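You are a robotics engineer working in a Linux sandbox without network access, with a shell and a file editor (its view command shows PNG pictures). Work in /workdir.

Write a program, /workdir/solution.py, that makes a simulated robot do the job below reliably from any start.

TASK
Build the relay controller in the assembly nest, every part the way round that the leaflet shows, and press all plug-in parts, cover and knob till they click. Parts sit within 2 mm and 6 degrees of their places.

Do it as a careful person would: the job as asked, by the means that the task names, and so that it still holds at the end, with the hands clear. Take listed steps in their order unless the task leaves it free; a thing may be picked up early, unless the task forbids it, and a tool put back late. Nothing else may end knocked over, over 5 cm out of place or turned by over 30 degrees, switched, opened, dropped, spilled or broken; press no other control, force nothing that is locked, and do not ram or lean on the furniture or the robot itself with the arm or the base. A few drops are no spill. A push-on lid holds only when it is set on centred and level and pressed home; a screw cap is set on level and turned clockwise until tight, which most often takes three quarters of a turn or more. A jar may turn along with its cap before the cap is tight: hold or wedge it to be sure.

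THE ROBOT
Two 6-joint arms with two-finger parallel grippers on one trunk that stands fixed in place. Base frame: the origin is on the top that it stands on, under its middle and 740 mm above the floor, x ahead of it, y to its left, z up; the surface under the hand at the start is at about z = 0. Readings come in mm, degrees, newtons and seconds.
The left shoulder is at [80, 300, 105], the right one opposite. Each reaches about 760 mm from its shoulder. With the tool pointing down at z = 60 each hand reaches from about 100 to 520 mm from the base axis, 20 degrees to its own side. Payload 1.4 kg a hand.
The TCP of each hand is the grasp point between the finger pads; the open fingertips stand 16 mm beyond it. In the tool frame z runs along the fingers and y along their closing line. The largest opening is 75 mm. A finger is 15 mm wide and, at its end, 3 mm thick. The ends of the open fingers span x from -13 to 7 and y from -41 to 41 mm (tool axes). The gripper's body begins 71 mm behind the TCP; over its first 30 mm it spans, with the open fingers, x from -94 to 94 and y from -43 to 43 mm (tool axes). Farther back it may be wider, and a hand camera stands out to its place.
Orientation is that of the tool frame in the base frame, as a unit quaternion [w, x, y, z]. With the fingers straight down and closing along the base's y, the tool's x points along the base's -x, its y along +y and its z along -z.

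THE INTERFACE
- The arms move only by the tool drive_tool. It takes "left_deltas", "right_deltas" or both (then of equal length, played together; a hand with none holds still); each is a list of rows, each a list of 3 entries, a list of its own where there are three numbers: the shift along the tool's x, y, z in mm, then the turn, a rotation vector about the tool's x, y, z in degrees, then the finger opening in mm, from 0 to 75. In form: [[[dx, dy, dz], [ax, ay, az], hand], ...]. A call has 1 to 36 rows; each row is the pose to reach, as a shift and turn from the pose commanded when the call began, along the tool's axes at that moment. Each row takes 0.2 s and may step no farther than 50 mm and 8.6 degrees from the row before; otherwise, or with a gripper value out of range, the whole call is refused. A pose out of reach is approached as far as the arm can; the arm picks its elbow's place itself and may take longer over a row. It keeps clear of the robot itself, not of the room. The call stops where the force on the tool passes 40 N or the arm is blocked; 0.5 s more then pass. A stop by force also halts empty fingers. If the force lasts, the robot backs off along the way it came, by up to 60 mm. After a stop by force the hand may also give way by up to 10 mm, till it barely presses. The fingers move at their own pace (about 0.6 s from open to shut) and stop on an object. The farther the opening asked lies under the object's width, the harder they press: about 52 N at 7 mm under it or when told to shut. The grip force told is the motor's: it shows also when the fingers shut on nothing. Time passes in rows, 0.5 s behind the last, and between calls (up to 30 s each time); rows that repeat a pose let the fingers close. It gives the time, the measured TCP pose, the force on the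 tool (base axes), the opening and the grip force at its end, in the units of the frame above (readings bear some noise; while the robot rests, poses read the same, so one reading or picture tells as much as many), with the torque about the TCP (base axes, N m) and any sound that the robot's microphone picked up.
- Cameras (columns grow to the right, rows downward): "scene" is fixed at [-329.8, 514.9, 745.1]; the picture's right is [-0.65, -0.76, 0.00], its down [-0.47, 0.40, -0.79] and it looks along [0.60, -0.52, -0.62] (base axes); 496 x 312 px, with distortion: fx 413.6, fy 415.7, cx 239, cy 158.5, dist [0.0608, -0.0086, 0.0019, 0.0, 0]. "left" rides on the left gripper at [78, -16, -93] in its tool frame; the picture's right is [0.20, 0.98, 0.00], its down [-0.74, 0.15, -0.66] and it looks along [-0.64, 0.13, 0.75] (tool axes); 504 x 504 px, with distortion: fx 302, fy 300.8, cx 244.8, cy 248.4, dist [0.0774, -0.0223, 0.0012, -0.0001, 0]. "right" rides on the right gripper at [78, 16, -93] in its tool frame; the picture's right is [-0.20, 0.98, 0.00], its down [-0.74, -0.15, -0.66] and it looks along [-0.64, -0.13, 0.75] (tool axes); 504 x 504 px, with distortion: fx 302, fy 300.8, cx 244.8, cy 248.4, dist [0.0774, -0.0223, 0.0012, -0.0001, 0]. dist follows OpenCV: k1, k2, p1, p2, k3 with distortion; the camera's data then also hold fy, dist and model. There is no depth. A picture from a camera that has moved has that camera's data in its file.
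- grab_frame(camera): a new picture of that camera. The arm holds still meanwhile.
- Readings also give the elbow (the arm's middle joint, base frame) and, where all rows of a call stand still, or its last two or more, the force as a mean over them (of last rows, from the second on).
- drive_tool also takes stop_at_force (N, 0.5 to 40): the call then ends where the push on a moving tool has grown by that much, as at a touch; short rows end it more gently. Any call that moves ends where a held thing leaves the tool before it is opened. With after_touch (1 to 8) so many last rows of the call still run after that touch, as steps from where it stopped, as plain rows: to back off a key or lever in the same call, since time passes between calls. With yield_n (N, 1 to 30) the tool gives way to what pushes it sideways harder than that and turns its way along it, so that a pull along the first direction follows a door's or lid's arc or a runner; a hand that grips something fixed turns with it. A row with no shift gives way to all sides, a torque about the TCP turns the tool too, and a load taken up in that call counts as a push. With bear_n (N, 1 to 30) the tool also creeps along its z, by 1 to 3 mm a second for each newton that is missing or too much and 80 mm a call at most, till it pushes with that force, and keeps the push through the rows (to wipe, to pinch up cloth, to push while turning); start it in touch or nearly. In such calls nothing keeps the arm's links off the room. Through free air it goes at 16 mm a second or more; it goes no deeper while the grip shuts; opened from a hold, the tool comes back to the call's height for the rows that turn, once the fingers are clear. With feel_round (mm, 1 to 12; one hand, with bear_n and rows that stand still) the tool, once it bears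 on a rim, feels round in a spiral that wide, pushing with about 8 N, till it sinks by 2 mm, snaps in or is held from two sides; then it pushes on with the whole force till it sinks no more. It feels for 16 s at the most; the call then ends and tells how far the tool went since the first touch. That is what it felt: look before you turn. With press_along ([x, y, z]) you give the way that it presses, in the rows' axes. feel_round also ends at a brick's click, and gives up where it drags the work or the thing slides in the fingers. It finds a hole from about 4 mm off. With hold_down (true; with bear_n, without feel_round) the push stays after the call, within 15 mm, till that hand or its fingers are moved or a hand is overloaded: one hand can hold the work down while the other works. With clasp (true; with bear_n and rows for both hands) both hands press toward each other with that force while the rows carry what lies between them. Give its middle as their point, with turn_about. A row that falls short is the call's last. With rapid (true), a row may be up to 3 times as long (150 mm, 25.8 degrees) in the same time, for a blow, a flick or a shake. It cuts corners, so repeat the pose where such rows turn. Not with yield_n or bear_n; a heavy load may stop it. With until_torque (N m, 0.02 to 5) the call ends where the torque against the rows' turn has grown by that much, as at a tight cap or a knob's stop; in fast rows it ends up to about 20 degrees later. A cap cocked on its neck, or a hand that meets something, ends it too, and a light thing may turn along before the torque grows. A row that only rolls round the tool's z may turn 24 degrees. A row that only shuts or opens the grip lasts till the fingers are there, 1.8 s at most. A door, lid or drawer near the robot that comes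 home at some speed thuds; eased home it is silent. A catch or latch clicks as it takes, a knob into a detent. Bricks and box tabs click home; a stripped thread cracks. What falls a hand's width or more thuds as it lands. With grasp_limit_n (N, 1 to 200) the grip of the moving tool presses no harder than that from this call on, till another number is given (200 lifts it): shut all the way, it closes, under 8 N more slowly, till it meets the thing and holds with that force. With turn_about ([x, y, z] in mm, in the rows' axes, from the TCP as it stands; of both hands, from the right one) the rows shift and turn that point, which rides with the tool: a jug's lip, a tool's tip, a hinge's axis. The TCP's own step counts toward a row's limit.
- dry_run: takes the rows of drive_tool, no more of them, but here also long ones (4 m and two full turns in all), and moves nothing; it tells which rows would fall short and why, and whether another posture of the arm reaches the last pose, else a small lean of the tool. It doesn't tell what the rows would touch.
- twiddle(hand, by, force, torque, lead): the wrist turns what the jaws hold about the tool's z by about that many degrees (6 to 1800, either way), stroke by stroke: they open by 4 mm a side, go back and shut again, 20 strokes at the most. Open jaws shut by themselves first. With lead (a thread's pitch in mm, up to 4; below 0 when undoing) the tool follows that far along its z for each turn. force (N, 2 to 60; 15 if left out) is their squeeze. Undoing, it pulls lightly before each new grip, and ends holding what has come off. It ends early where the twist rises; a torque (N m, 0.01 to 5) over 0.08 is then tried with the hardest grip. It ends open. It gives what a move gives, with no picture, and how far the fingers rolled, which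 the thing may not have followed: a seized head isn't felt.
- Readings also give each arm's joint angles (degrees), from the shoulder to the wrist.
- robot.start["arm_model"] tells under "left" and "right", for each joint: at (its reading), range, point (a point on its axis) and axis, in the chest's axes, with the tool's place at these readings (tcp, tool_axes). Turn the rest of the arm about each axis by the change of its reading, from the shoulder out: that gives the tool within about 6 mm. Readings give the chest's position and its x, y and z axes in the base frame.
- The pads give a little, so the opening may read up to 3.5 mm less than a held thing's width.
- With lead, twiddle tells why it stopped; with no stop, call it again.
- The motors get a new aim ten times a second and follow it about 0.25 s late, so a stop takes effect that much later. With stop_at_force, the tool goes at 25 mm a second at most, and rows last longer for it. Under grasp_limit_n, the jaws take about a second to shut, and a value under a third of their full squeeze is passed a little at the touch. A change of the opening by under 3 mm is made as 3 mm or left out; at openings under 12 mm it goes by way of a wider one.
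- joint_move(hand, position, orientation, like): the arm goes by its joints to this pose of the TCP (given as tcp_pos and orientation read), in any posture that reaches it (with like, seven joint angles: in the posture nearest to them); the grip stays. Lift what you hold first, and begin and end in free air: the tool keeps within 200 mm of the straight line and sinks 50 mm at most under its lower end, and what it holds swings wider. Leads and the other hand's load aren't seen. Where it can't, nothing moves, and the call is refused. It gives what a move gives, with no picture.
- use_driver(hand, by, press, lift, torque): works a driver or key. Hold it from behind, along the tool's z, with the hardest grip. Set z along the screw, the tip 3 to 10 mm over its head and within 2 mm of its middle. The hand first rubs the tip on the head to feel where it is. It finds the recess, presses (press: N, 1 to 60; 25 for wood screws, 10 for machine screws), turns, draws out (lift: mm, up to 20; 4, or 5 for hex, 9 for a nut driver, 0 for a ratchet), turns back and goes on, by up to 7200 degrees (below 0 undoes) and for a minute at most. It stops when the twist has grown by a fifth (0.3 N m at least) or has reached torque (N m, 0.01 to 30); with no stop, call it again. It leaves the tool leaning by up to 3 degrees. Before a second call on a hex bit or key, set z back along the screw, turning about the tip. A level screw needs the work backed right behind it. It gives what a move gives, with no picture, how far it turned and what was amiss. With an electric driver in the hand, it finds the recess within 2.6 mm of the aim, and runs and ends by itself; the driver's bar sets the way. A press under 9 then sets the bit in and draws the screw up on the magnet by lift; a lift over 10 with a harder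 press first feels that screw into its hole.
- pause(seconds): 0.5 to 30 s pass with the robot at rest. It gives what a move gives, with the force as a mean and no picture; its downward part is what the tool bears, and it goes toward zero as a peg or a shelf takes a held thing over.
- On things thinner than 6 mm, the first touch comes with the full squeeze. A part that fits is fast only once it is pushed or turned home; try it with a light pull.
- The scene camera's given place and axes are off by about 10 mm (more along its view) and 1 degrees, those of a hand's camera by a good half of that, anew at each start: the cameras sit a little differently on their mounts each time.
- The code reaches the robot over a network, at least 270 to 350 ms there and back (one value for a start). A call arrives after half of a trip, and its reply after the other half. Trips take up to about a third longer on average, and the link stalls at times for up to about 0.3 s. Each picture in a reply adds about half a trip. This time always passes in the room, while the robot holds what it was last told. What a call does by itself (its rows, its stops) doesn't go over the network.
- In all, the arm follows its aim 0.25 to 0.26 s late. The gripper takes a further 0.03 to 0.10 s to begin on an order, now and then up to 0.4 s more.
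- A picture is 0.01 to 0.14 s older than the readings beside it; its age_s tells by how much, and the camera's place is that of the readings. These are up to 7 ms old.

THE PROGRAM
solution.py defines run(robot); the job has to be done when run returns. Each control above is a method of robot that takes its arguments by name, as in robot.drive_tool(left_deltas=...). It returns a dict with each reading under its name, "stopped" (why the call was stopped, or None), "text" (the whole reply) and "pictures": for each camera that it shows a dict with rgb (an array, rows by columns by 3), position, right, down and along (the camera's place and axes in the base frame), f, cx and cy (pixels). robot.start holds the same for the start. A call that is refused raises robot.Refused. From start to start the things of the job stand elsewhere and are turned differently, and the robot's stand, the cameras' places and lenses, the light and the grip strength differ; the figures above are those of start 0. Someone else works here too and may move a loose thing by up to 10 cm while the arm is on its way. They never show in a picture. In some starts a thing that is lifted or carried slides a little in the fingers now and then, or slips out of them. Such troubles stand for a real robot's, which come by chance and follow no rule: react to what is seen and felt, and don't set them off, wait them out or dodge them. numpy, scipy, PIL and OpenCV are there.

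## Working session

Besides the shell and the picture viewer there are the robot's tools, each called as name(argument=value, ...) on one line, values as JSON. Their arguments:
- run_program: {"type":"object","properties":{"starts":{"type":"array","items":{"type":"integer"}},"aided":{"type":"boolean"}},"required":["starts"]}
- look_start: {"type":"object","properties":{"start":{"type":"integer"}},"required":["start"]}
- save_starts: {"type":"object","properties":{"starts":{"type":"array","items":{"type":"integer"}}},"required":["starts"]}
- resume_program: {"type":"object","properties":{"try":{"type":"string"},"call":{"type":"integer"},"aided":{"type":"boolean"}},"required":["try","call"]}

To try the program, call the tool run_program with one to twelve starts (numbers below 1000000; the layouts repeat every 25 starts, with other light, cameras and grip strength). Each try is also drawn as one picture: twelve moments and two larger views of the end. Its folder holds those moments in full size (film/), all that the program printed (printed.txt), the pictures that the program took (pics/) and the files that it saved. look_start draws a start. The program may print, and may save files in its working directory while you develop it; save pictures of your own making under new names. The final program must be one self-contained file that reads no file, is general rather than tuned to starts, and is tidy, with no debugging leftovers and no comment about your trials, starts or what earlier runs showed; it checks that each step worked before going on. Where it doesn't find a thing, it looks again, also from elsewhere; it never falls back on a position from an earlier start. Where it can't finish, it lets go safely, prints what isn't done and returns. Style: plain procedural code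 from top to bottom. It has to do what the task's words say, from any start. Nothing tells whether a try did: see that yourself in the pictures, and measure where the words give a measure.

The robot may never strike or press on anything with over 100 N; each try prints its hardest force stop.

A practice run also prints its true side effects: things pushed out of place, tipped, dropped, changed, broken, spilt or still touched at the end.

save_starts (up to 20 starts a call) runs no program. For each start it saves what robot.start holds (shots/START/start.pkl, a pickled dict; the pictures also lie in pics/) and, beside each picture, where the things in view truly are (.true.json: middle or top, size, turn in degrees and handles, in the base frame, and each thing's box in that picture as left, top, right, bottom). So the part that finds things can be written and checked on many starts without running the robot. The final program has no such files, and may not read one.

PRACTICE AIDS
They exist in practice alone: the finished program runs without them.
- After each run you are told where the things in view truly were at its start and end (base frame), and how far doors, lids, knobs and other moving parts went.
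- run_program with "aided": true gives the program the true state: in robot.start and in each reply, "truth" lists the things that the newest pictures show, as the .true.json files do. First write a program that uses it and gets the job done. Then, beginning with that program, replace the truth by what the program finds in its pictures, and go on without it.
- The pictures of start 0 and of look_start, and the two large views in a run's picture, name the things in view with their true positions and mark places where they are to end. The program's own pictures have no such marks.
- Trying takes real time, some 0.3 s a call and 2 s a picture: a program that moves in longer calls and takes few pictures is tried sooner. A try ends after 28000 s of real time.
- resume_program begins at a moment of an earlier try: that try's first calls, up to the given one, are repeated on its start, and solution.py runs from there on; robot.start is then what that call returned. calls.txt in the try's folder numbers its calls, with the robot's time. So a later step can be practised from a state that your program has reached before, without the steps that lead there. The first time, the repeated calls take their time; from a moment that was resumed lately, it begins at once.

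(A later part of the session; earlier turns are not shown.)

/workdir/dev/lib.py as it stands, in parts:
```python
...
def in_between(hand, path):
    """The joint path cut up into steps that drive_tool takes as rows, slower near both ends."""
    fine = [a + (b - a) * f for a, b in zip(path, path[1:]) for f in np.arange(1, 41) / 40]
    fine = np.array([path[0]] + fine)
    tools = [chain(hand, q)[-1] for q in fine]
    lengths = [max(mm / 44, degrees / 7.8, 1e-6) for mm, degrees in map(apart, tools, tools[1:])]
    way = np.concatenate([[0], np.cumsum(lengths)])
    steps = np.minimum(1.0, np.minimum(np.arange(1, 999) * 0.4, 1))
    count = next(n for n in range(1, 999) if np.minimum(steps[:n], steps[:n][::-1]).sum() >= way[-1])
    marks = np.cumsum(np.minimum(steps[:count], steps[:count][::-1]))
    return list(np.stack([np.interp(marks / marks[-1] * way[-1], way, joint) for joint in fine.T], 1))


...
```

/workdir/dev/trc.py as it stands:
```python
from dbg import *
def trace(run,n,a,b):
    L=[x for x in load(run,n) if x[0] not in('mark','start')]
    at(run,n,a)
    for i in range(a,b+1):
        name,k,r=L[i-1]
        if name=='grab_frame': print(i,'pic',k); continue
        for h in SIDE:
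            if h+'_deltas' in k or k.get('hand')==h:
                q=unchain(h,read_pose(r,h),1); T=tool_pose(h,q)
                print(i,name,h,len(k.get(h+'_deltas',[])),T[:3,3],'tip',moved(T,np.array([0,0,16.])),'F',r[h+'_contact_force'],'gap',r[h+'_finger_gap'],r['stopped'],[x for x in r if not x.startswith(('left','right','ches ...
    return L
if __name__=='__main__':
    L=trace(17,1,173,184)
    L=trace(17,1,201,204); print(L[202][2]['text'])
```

View /workdir/v/a.png

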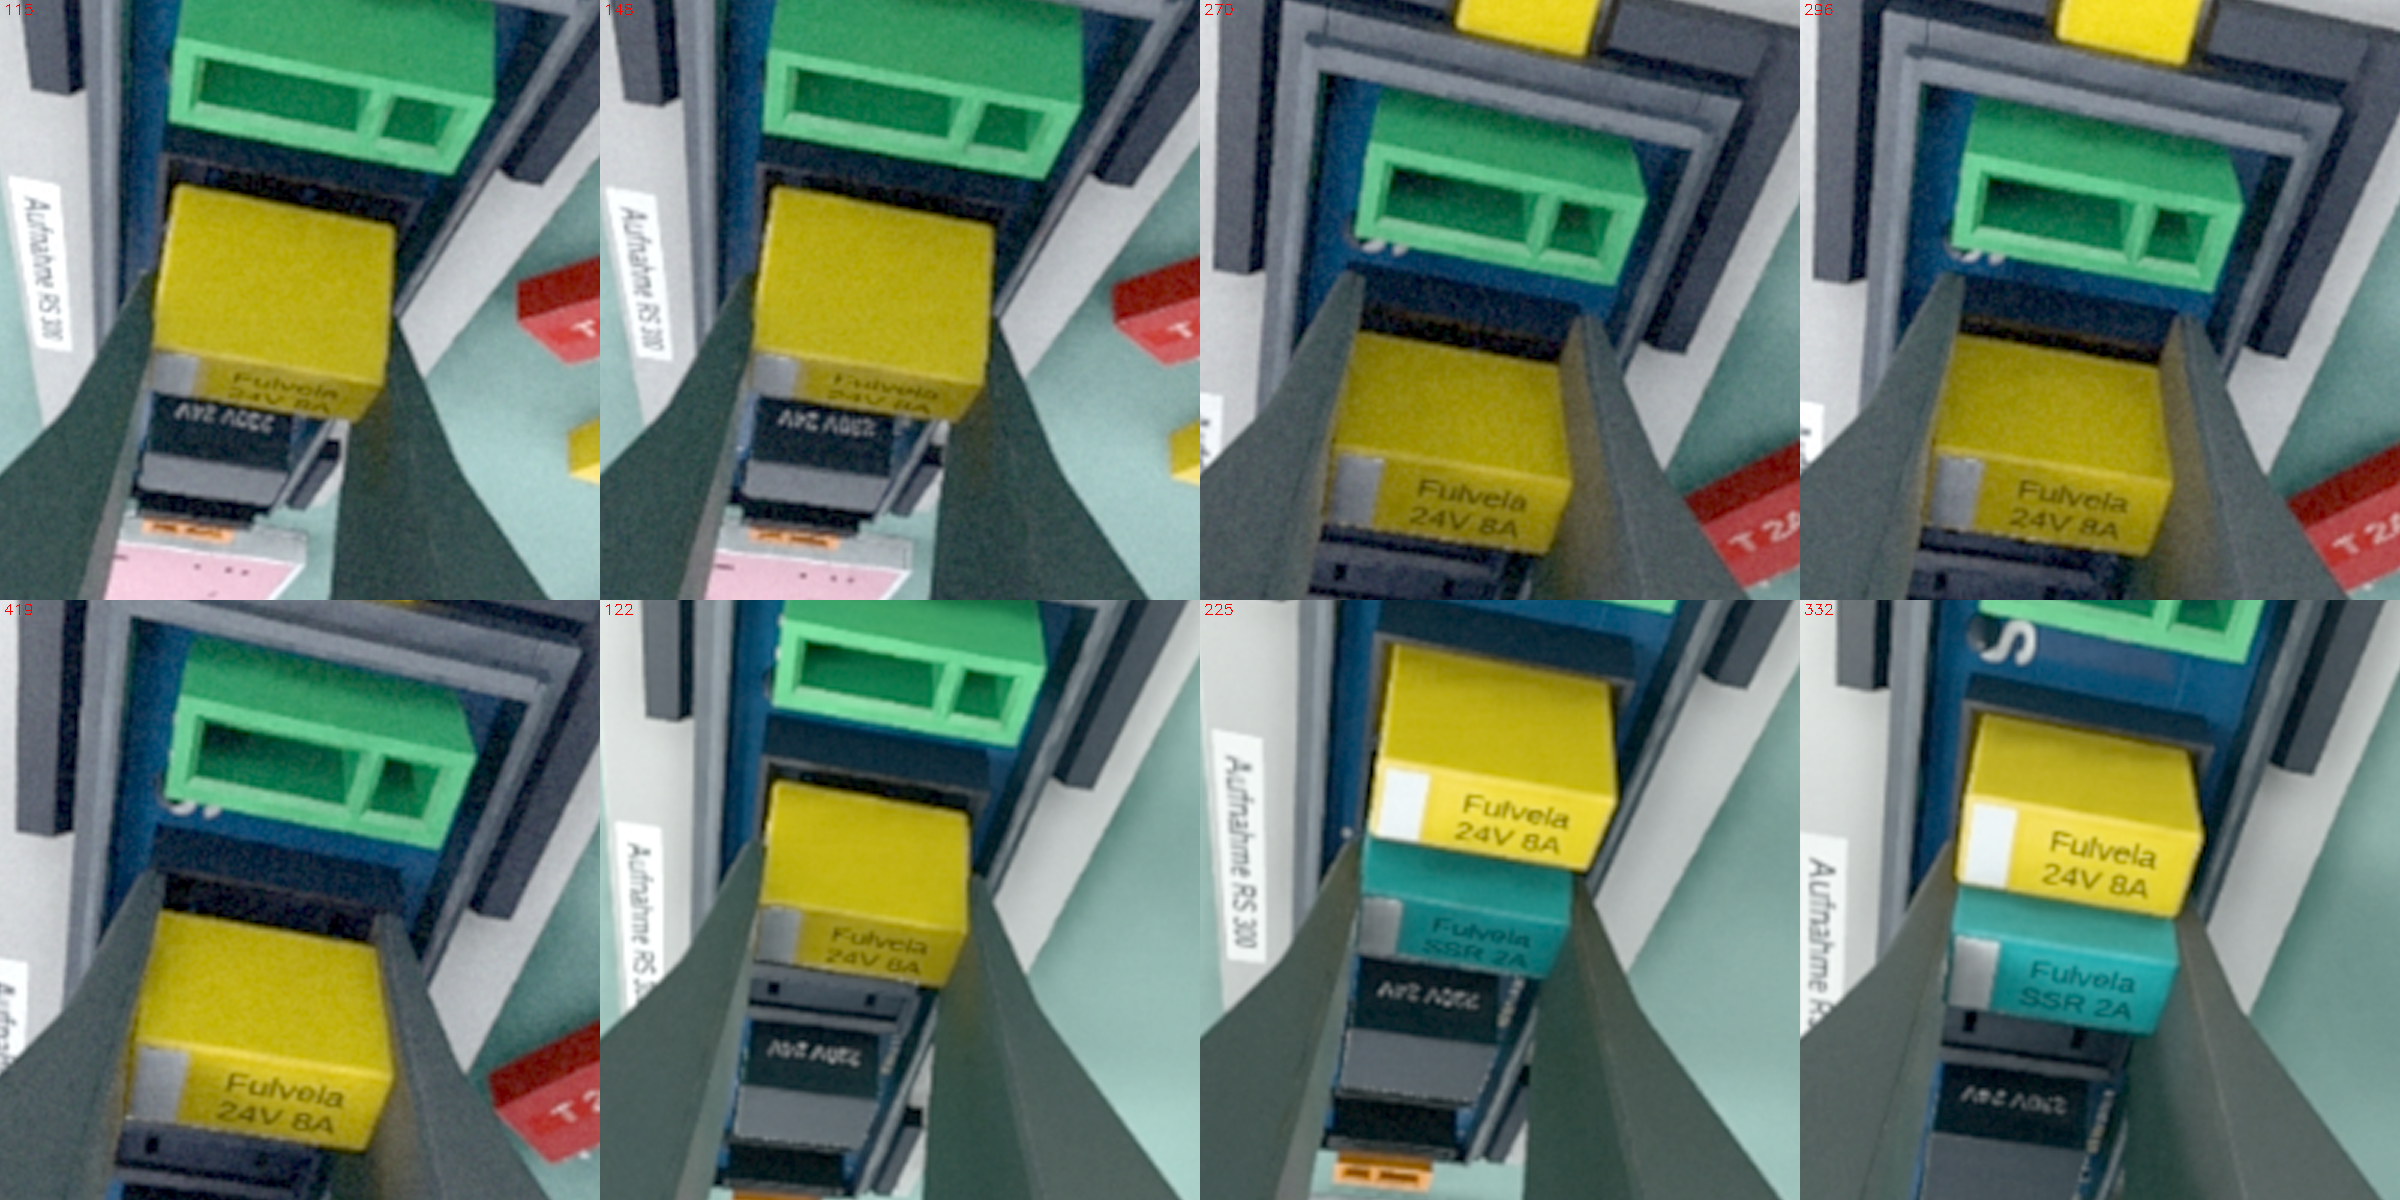

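```bash
cd /workdir/dev; awk '$1>=330 && $1<=353' ../runs/018_start11/dbg.txt | sed 's/  */ /g' | cut -c1-80 | paste -sd'|' ; python -c "
from trc import *
trace(18,11,333,353); print(); trace(18,6,46,58); print(); trace(18,6,446,450);print(); trace(18,1,556,563); trace(18,1,628,634)" | sed 's/drive_tool//; s/  */ /g; s/None \[\]//' | cut -c1-150; awk '$1>=540 && $1<=563 || $1>=625 && $1<=651' ../runs/018_start1/dbg.txt | sed 's/  */ /g' | cut -c1-80 | paste -sd'|'
```

```text
 330 458 settled 2 [-0.42 0.65 0.05]| 330 458 ## lined teal relay real 806 cpu 30| 332 460 held q 0.85 [ 0.3 0.1 -0.3 0.1 -0.1 -0.1]| 332 460 anchor q 0.75 [ 0.62 1.16 -0.02]| 332 460 anchor q 0.70 [0.3 1.27 0.2 ]| 332 460 misfit [ 1.4 0.7 1.9 0.1 -0.4 -0.1]| 334 464 held q 0.85 [ 0.1 -0. -0.1 -0.1 -0. 0. ]| 334 464 anchor q 0.71 [-0.15 1.74 0.41]| 334 464 anchor q 0.71 [-0.69 1.8 0.69]| 334 464 misfit [ 2.6 -1. -0.1 0.3 0.2 -0.5]| 339 472 anchor q 0.69 [0.66 1.09 0.57]| 339 472 anchor q 0.58 [0.32 1.22 0.8 ]| 340 474 settled 0 [ 0.26 -0.74 2.17]| 346 483 anchor q 0.68 [1.2 1.04 1.39]| 346 483 anchor q 0.46 [1.23 1.03 1.3 ]| 347 485 settled 0 [ 1.23 0.79 -0.27]| 353 494 anchor q 0.50 [0.09 2.57 0.99]| 353 494 anchor q 0.30 [-0.18 2.44 1.11]| 353 494 TROUBLE the board isn't where it was| 353 494 ## trouble teal relay real 870 cpu 32
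333 left 15 [294.92 -24.2 48.32] tip [294.92 -23.97 32.32] F [3.2, -4.3, 0.9] gap 28.1 
334 pic {'camera': 'left'}
335 left 1 [295.81 -23.61 47.73] tip [295.75 -23.38 31.74] F [0.1, -1.3, 1.3] gap 36.3 
336 left 2 [295.95 -24.05 69.14] tip [295.94 -23.78 53.15] F [-0.7, 2.0, -0.9] gap 36.3 
337 left 1 [294.65 -23.75 80.58] tip [294.65 -23.38 64.59] F [-4.6, 6.9, -2.5] gap 36.3 
338 left 12 [295.12 -26.6 76.94] tip [295.02 -26.44 60.94] F [2.3, -2.1, 0.8] gap 0.0 
339 pic {'camera': 'left'}
340 left 1 [295.43 -26.7 66.77] tip [295.41 -26.68 50.77] F [1.5, -3.6, 0.8] gap 0.0 
341 left 2 [294.77 -25.85 57.6 ] tip [294.74 -25.8 41.6 ] F [1.7, -2.5, 0.5] gap 0.0 
342 left 15 [294.79 -24.19 56.48] tip [294.67 -24. 40.48] F [3.0, -3.1, -0.6] gap 0.0 
343 left 3 [296.12 -26.49 81.47] tip [296.06 -26.48 65.47] F [-1.3, 0.6, 0.0] gap 0.0 
344 left 2 [296.37 -26.36 91.66] tip [296.36 -26.36 75.66] F [2.3, -4.2, 0.2] gap 0.0 
345 left 1 [292.63 -27.37 79.25] tip [292.57 -27.32 63.25] F [1.7, -3.8, 2.1] gap 0.0 
346 pic {'camera': 'left'}
347 left 2 [293.76 -29.29 69.71] tip [293.95 -29.27 53.72] F [1.1, 0.7, 1.7] gap 0.0 
348 left 3 [294.56 -27.16 60.47] tip [294.66 -27.1 44.47] F [-0.4, 0.9, -0.4] gap 0.0 
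349 left 15 [292.11 -20.51 50.7 ] tip [292.01 -19.72 34.72] F [-2.8, 5.9, -2.8] gap 0.0 
350 left 3 [293.39 -23.83 75.24] tip [293.36 -23.48 59.24] F [-1.0, 1.8, -2.6] gap 0.0 
351 left 2 [292.88 -20.95 84.26] tip [292.75 -20.4 68.27] F [-1.2, 1.8, -3.1] gap 0.0 
352 left 1 [293.62 -26. 77.93] tip [293.46 -25.85 61.93] F [0.9, -0.8, -1.5] gap 0.0 
353 pic {'camera': 'left'}

46 pic {'camera': 'left'}
47 left 2 [164.1 81.61 35.52] tip [161.73 76.86 20.43] F [0.2, 0.0, 0.0] gap 69.4 
48 left 3 [161.23 75.95 17.8 ] tip [158.91 71.19 2.7 ] F [1.0, 4.1, 5.0] gap 69.3 
49 left 1 [161.74 75.42 17.86] tip [159.42 70.6 2.78] F [-0.6, 0.7, 0.4] gap 55.4 
50 left 1 [161.74 75.52 17.76] tip [159.42 70.69 2.68] F [-0.5, 1.9, 1.4] gap 55.4 
51 left 3 [161.65 77.2 41.56] tip [159.26 72.48 26.46] F [-2.1, -0.1, -3.0] gap 55.4 
52 pic {'camera': 'left'}
53 left 29 [185.57 201.66 43.32] tip [184.84 206.77 28.18] F [1.8, -1.2, 1.5] gap 55.6 
54 pic {'camera': 'left'}
55 left 3 [185.59 202.25 41.8 ] tip [184.82 207.58 26.73] F [-0.1, 0.6, -0.6] gap 0.0 stopped in row 1 (left hand): the held thing left the tool; the 
56 left 1 [185.74 202.64 41.79] tip [184.94 207.94 26.72] F [0.4, -0.4, -0.5] gap 62.9 
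57 left 2 [186.4 196.96 60.38] tip [185.61 202.4 45.35] F [0.3, 1.1, -4.0] gap 62.9 
58 left 6 [188.08 170.62 99.75] tip [188.1 175.56 84.53] F [-0.5, 0.4, -0.6] gap 62.9 

446 left 1 [294.63 -64.22 108.81] tip [294.81 -66.98 93.05] F [-0.8, 1.6, -1.1] gap 55.6 
447 left 1 [294.63 -64.22 108.81] tip [294.81 -66.98 93.05] F [-0.5, 0.7, -1.7] gap 55.6 
448 left 28 [337.21 218.79 79.11] tip [337.7 221.07 63.28] F [-0.7, 0.3, 0.5] gap 13.6 stopped in row 26 (left hand): the held thing left the tool; th
449 joint_move left 0 [336.94 217.94 79.19] tip [337.46 220.25 63.37] F [-0.6, -0.1, -0.4] gap 0.0 
450 left 1 [337.21 218.71 79.29] tip [337.73 221.01 63.47] F [-0.2, -0.5, 0.1] gap 0.0 

556 left 1 [340.83 33.85 242.14] tip [340.82 18.45 237.78] F [0.8, 0.1, 1.0] gap 40.9 None ['stops so far']
557 left 1 [341.12 37.33 242.19] tip [341.12 21.94 237.84] F [0.9, 1.6, 1.9] gap 40.9 None ['stops so far']
558 left 1 [340.39 35.32 242.22] tip [340.34 19.93 237.87] F [-1.0, 1.9, 0.7] gap 40.9 None ['stops so far']
559 left 1 [341.05 36.53 242.47] tip [341.03 21.14 238.11] F [0.9, -0.7, 1.0] gap 35.4 None ['stops so far']
560 left 1 [341.05 36.53 242.47] tip [341.03 21.14 238.11] F [-0.3, 1.2, -1.7] gap 35.4 None ['stops so far']
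561 left 1 [340.95 36.43 242.46] tip [340.93 21.04 238.11] F [0.1, -0.1, 0.3] gap 41.2 None ['stops so far']
562 left 1 [340.95 36.43 242.46] tip [340.93 21.04 238.11] F [0.0, 0.7, -0.1] gap 41.2 None ['stops so far']
563 left 3 [342.93 69.07 253.44] tip [342.96 53.69 249.02] F [-2.3, -0.1, -0.4] gap 41.2 None ['stops so far']
628 right 2 [433.9 -14.97 31.91] tip [431.11 -8.05 17.75] F [1.1, -0.3, 1.1] gap 44.1 None ['stops so far']
629 right 2 [433.2 -12.57 33.1 ] tip [430.37 -5.64 18.96] F [0.4, 0.7, -0.5] gap 44.1 None ['stops so far']
630 right 3 [430.65 -11.92 19.1 ] tip [427.79 -4.99 4.96] F [2.1, -2.8, 5.3] gap 43.8 None ['stops so far']
631 right 1 [432.8 -9.22 18.78] tip [430.15 -2.08 4.7 ] F [1.7, -0.9, 4.0] gap 24.9 None ['stops so far']
632 right 1 [432.7 -9.22 18.68] tip [430.05 -2.08 4.6 ] F [2.3, -1.4, 2.7] gap 24.9 None ['stops so far']
633 right 1 [428.5 -10.72 19.37] tip [425.51 -3.61 5.35] F [-1.2, -2.0, 3.7] gap 43.8 None ['stops so far']
634 right 3 [432. -30.77 39.73] tip [428.78 -24.18 25.51] F [-0.4, -0.2, -1.1] gap 43.8 None ['stops so far']
 542 917 closed [ 8.1 -0.1 -0.6 -0. 2.1 -0.1] 29.9 31.0| 544 918 held q 0.77 [-0.8 0. -0. 0. -0.4 0.4]| 547 928 held q 0.80 [-0.4 -0. 0.3 0.3 -0.1 0.1]| 549 933 hover q 0.67 [4.8 0.4 5.2 0.4 0.6 0. ]| 551 936 settled 1 [-1.59 -0.78 -0.14]| 555 945 closed [-2.5 -1.1 -2.9 -0.1 -0. 0.3] 36.0 31.0| 560 956 closed [-2.2 -0.1 -3.5 -0.1 0. -0.2] 35.4 31.0| 563 960 TROUBLE the fingers missed the green plug| 563 960 ## trouble green plug real 1380 cpu 58| 625 1078 hover q 0.74 [ 6.9 2.7 -4.1 -1.2 1.8 -0.4]| 629 1084 settled 3 [0.27 0.68 2.11]| 632 1088 closed [-6.6 -2.5 -4.5 0.7 -1.9 0.6] 24.9 31.0| 634 1091 TROUBLE the fingers missed the green plug| 634 1091 ## trouble green plug real 1502 cpu 64| 636 1094 green plug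 1 right q 0.80 lead 119 [429.7 -1.5 6.7] [-0.98 -0.09 -0.18| 638 1098 green plug 2 right q 0.70 lead 142 [429.3 -2.1 6.4] [-1. -0.01 -0.02]| 638 1098 carry green plug right cost 44 handover| 638 1098 ## plan green plug real 1510 cpu 67| 640 1103 hover q 0.73 [ 4.9 4.7 -4.1 -0.4 1.9 0.4]| 645 1110 settled 4 [-1.77 0.5 -1.08]| 649 1116 closed [-5.1 -2. -1.1 0.3 -1.8 0. ] 24.9 31.0| 651 1118 TROUBLE the fingers missed the green plug| 651 1118 ## trouble green plug real 1527 cpu 67| 651 1118 LEFT green plug
```

```bash
cd /workdir; ls; wc -l src/*.py
```

```text
build.sh
dev
exp
pics
runs
shots
solution.py
src
src_ctx5
start0
v
   91 src/10_geometry.py
  176 src/20_arms.py
  195 src/30_shapes.py
   76 src/35_bulk.py
  384 src/40_vision.py
   82 src/50_calibration.py
  174 src/60_motion.py
  278 src/70_finding.py
  146 src/80_planning.py
  130 src/85_handling.py
  192 src/90_job.py
 1924 total
```

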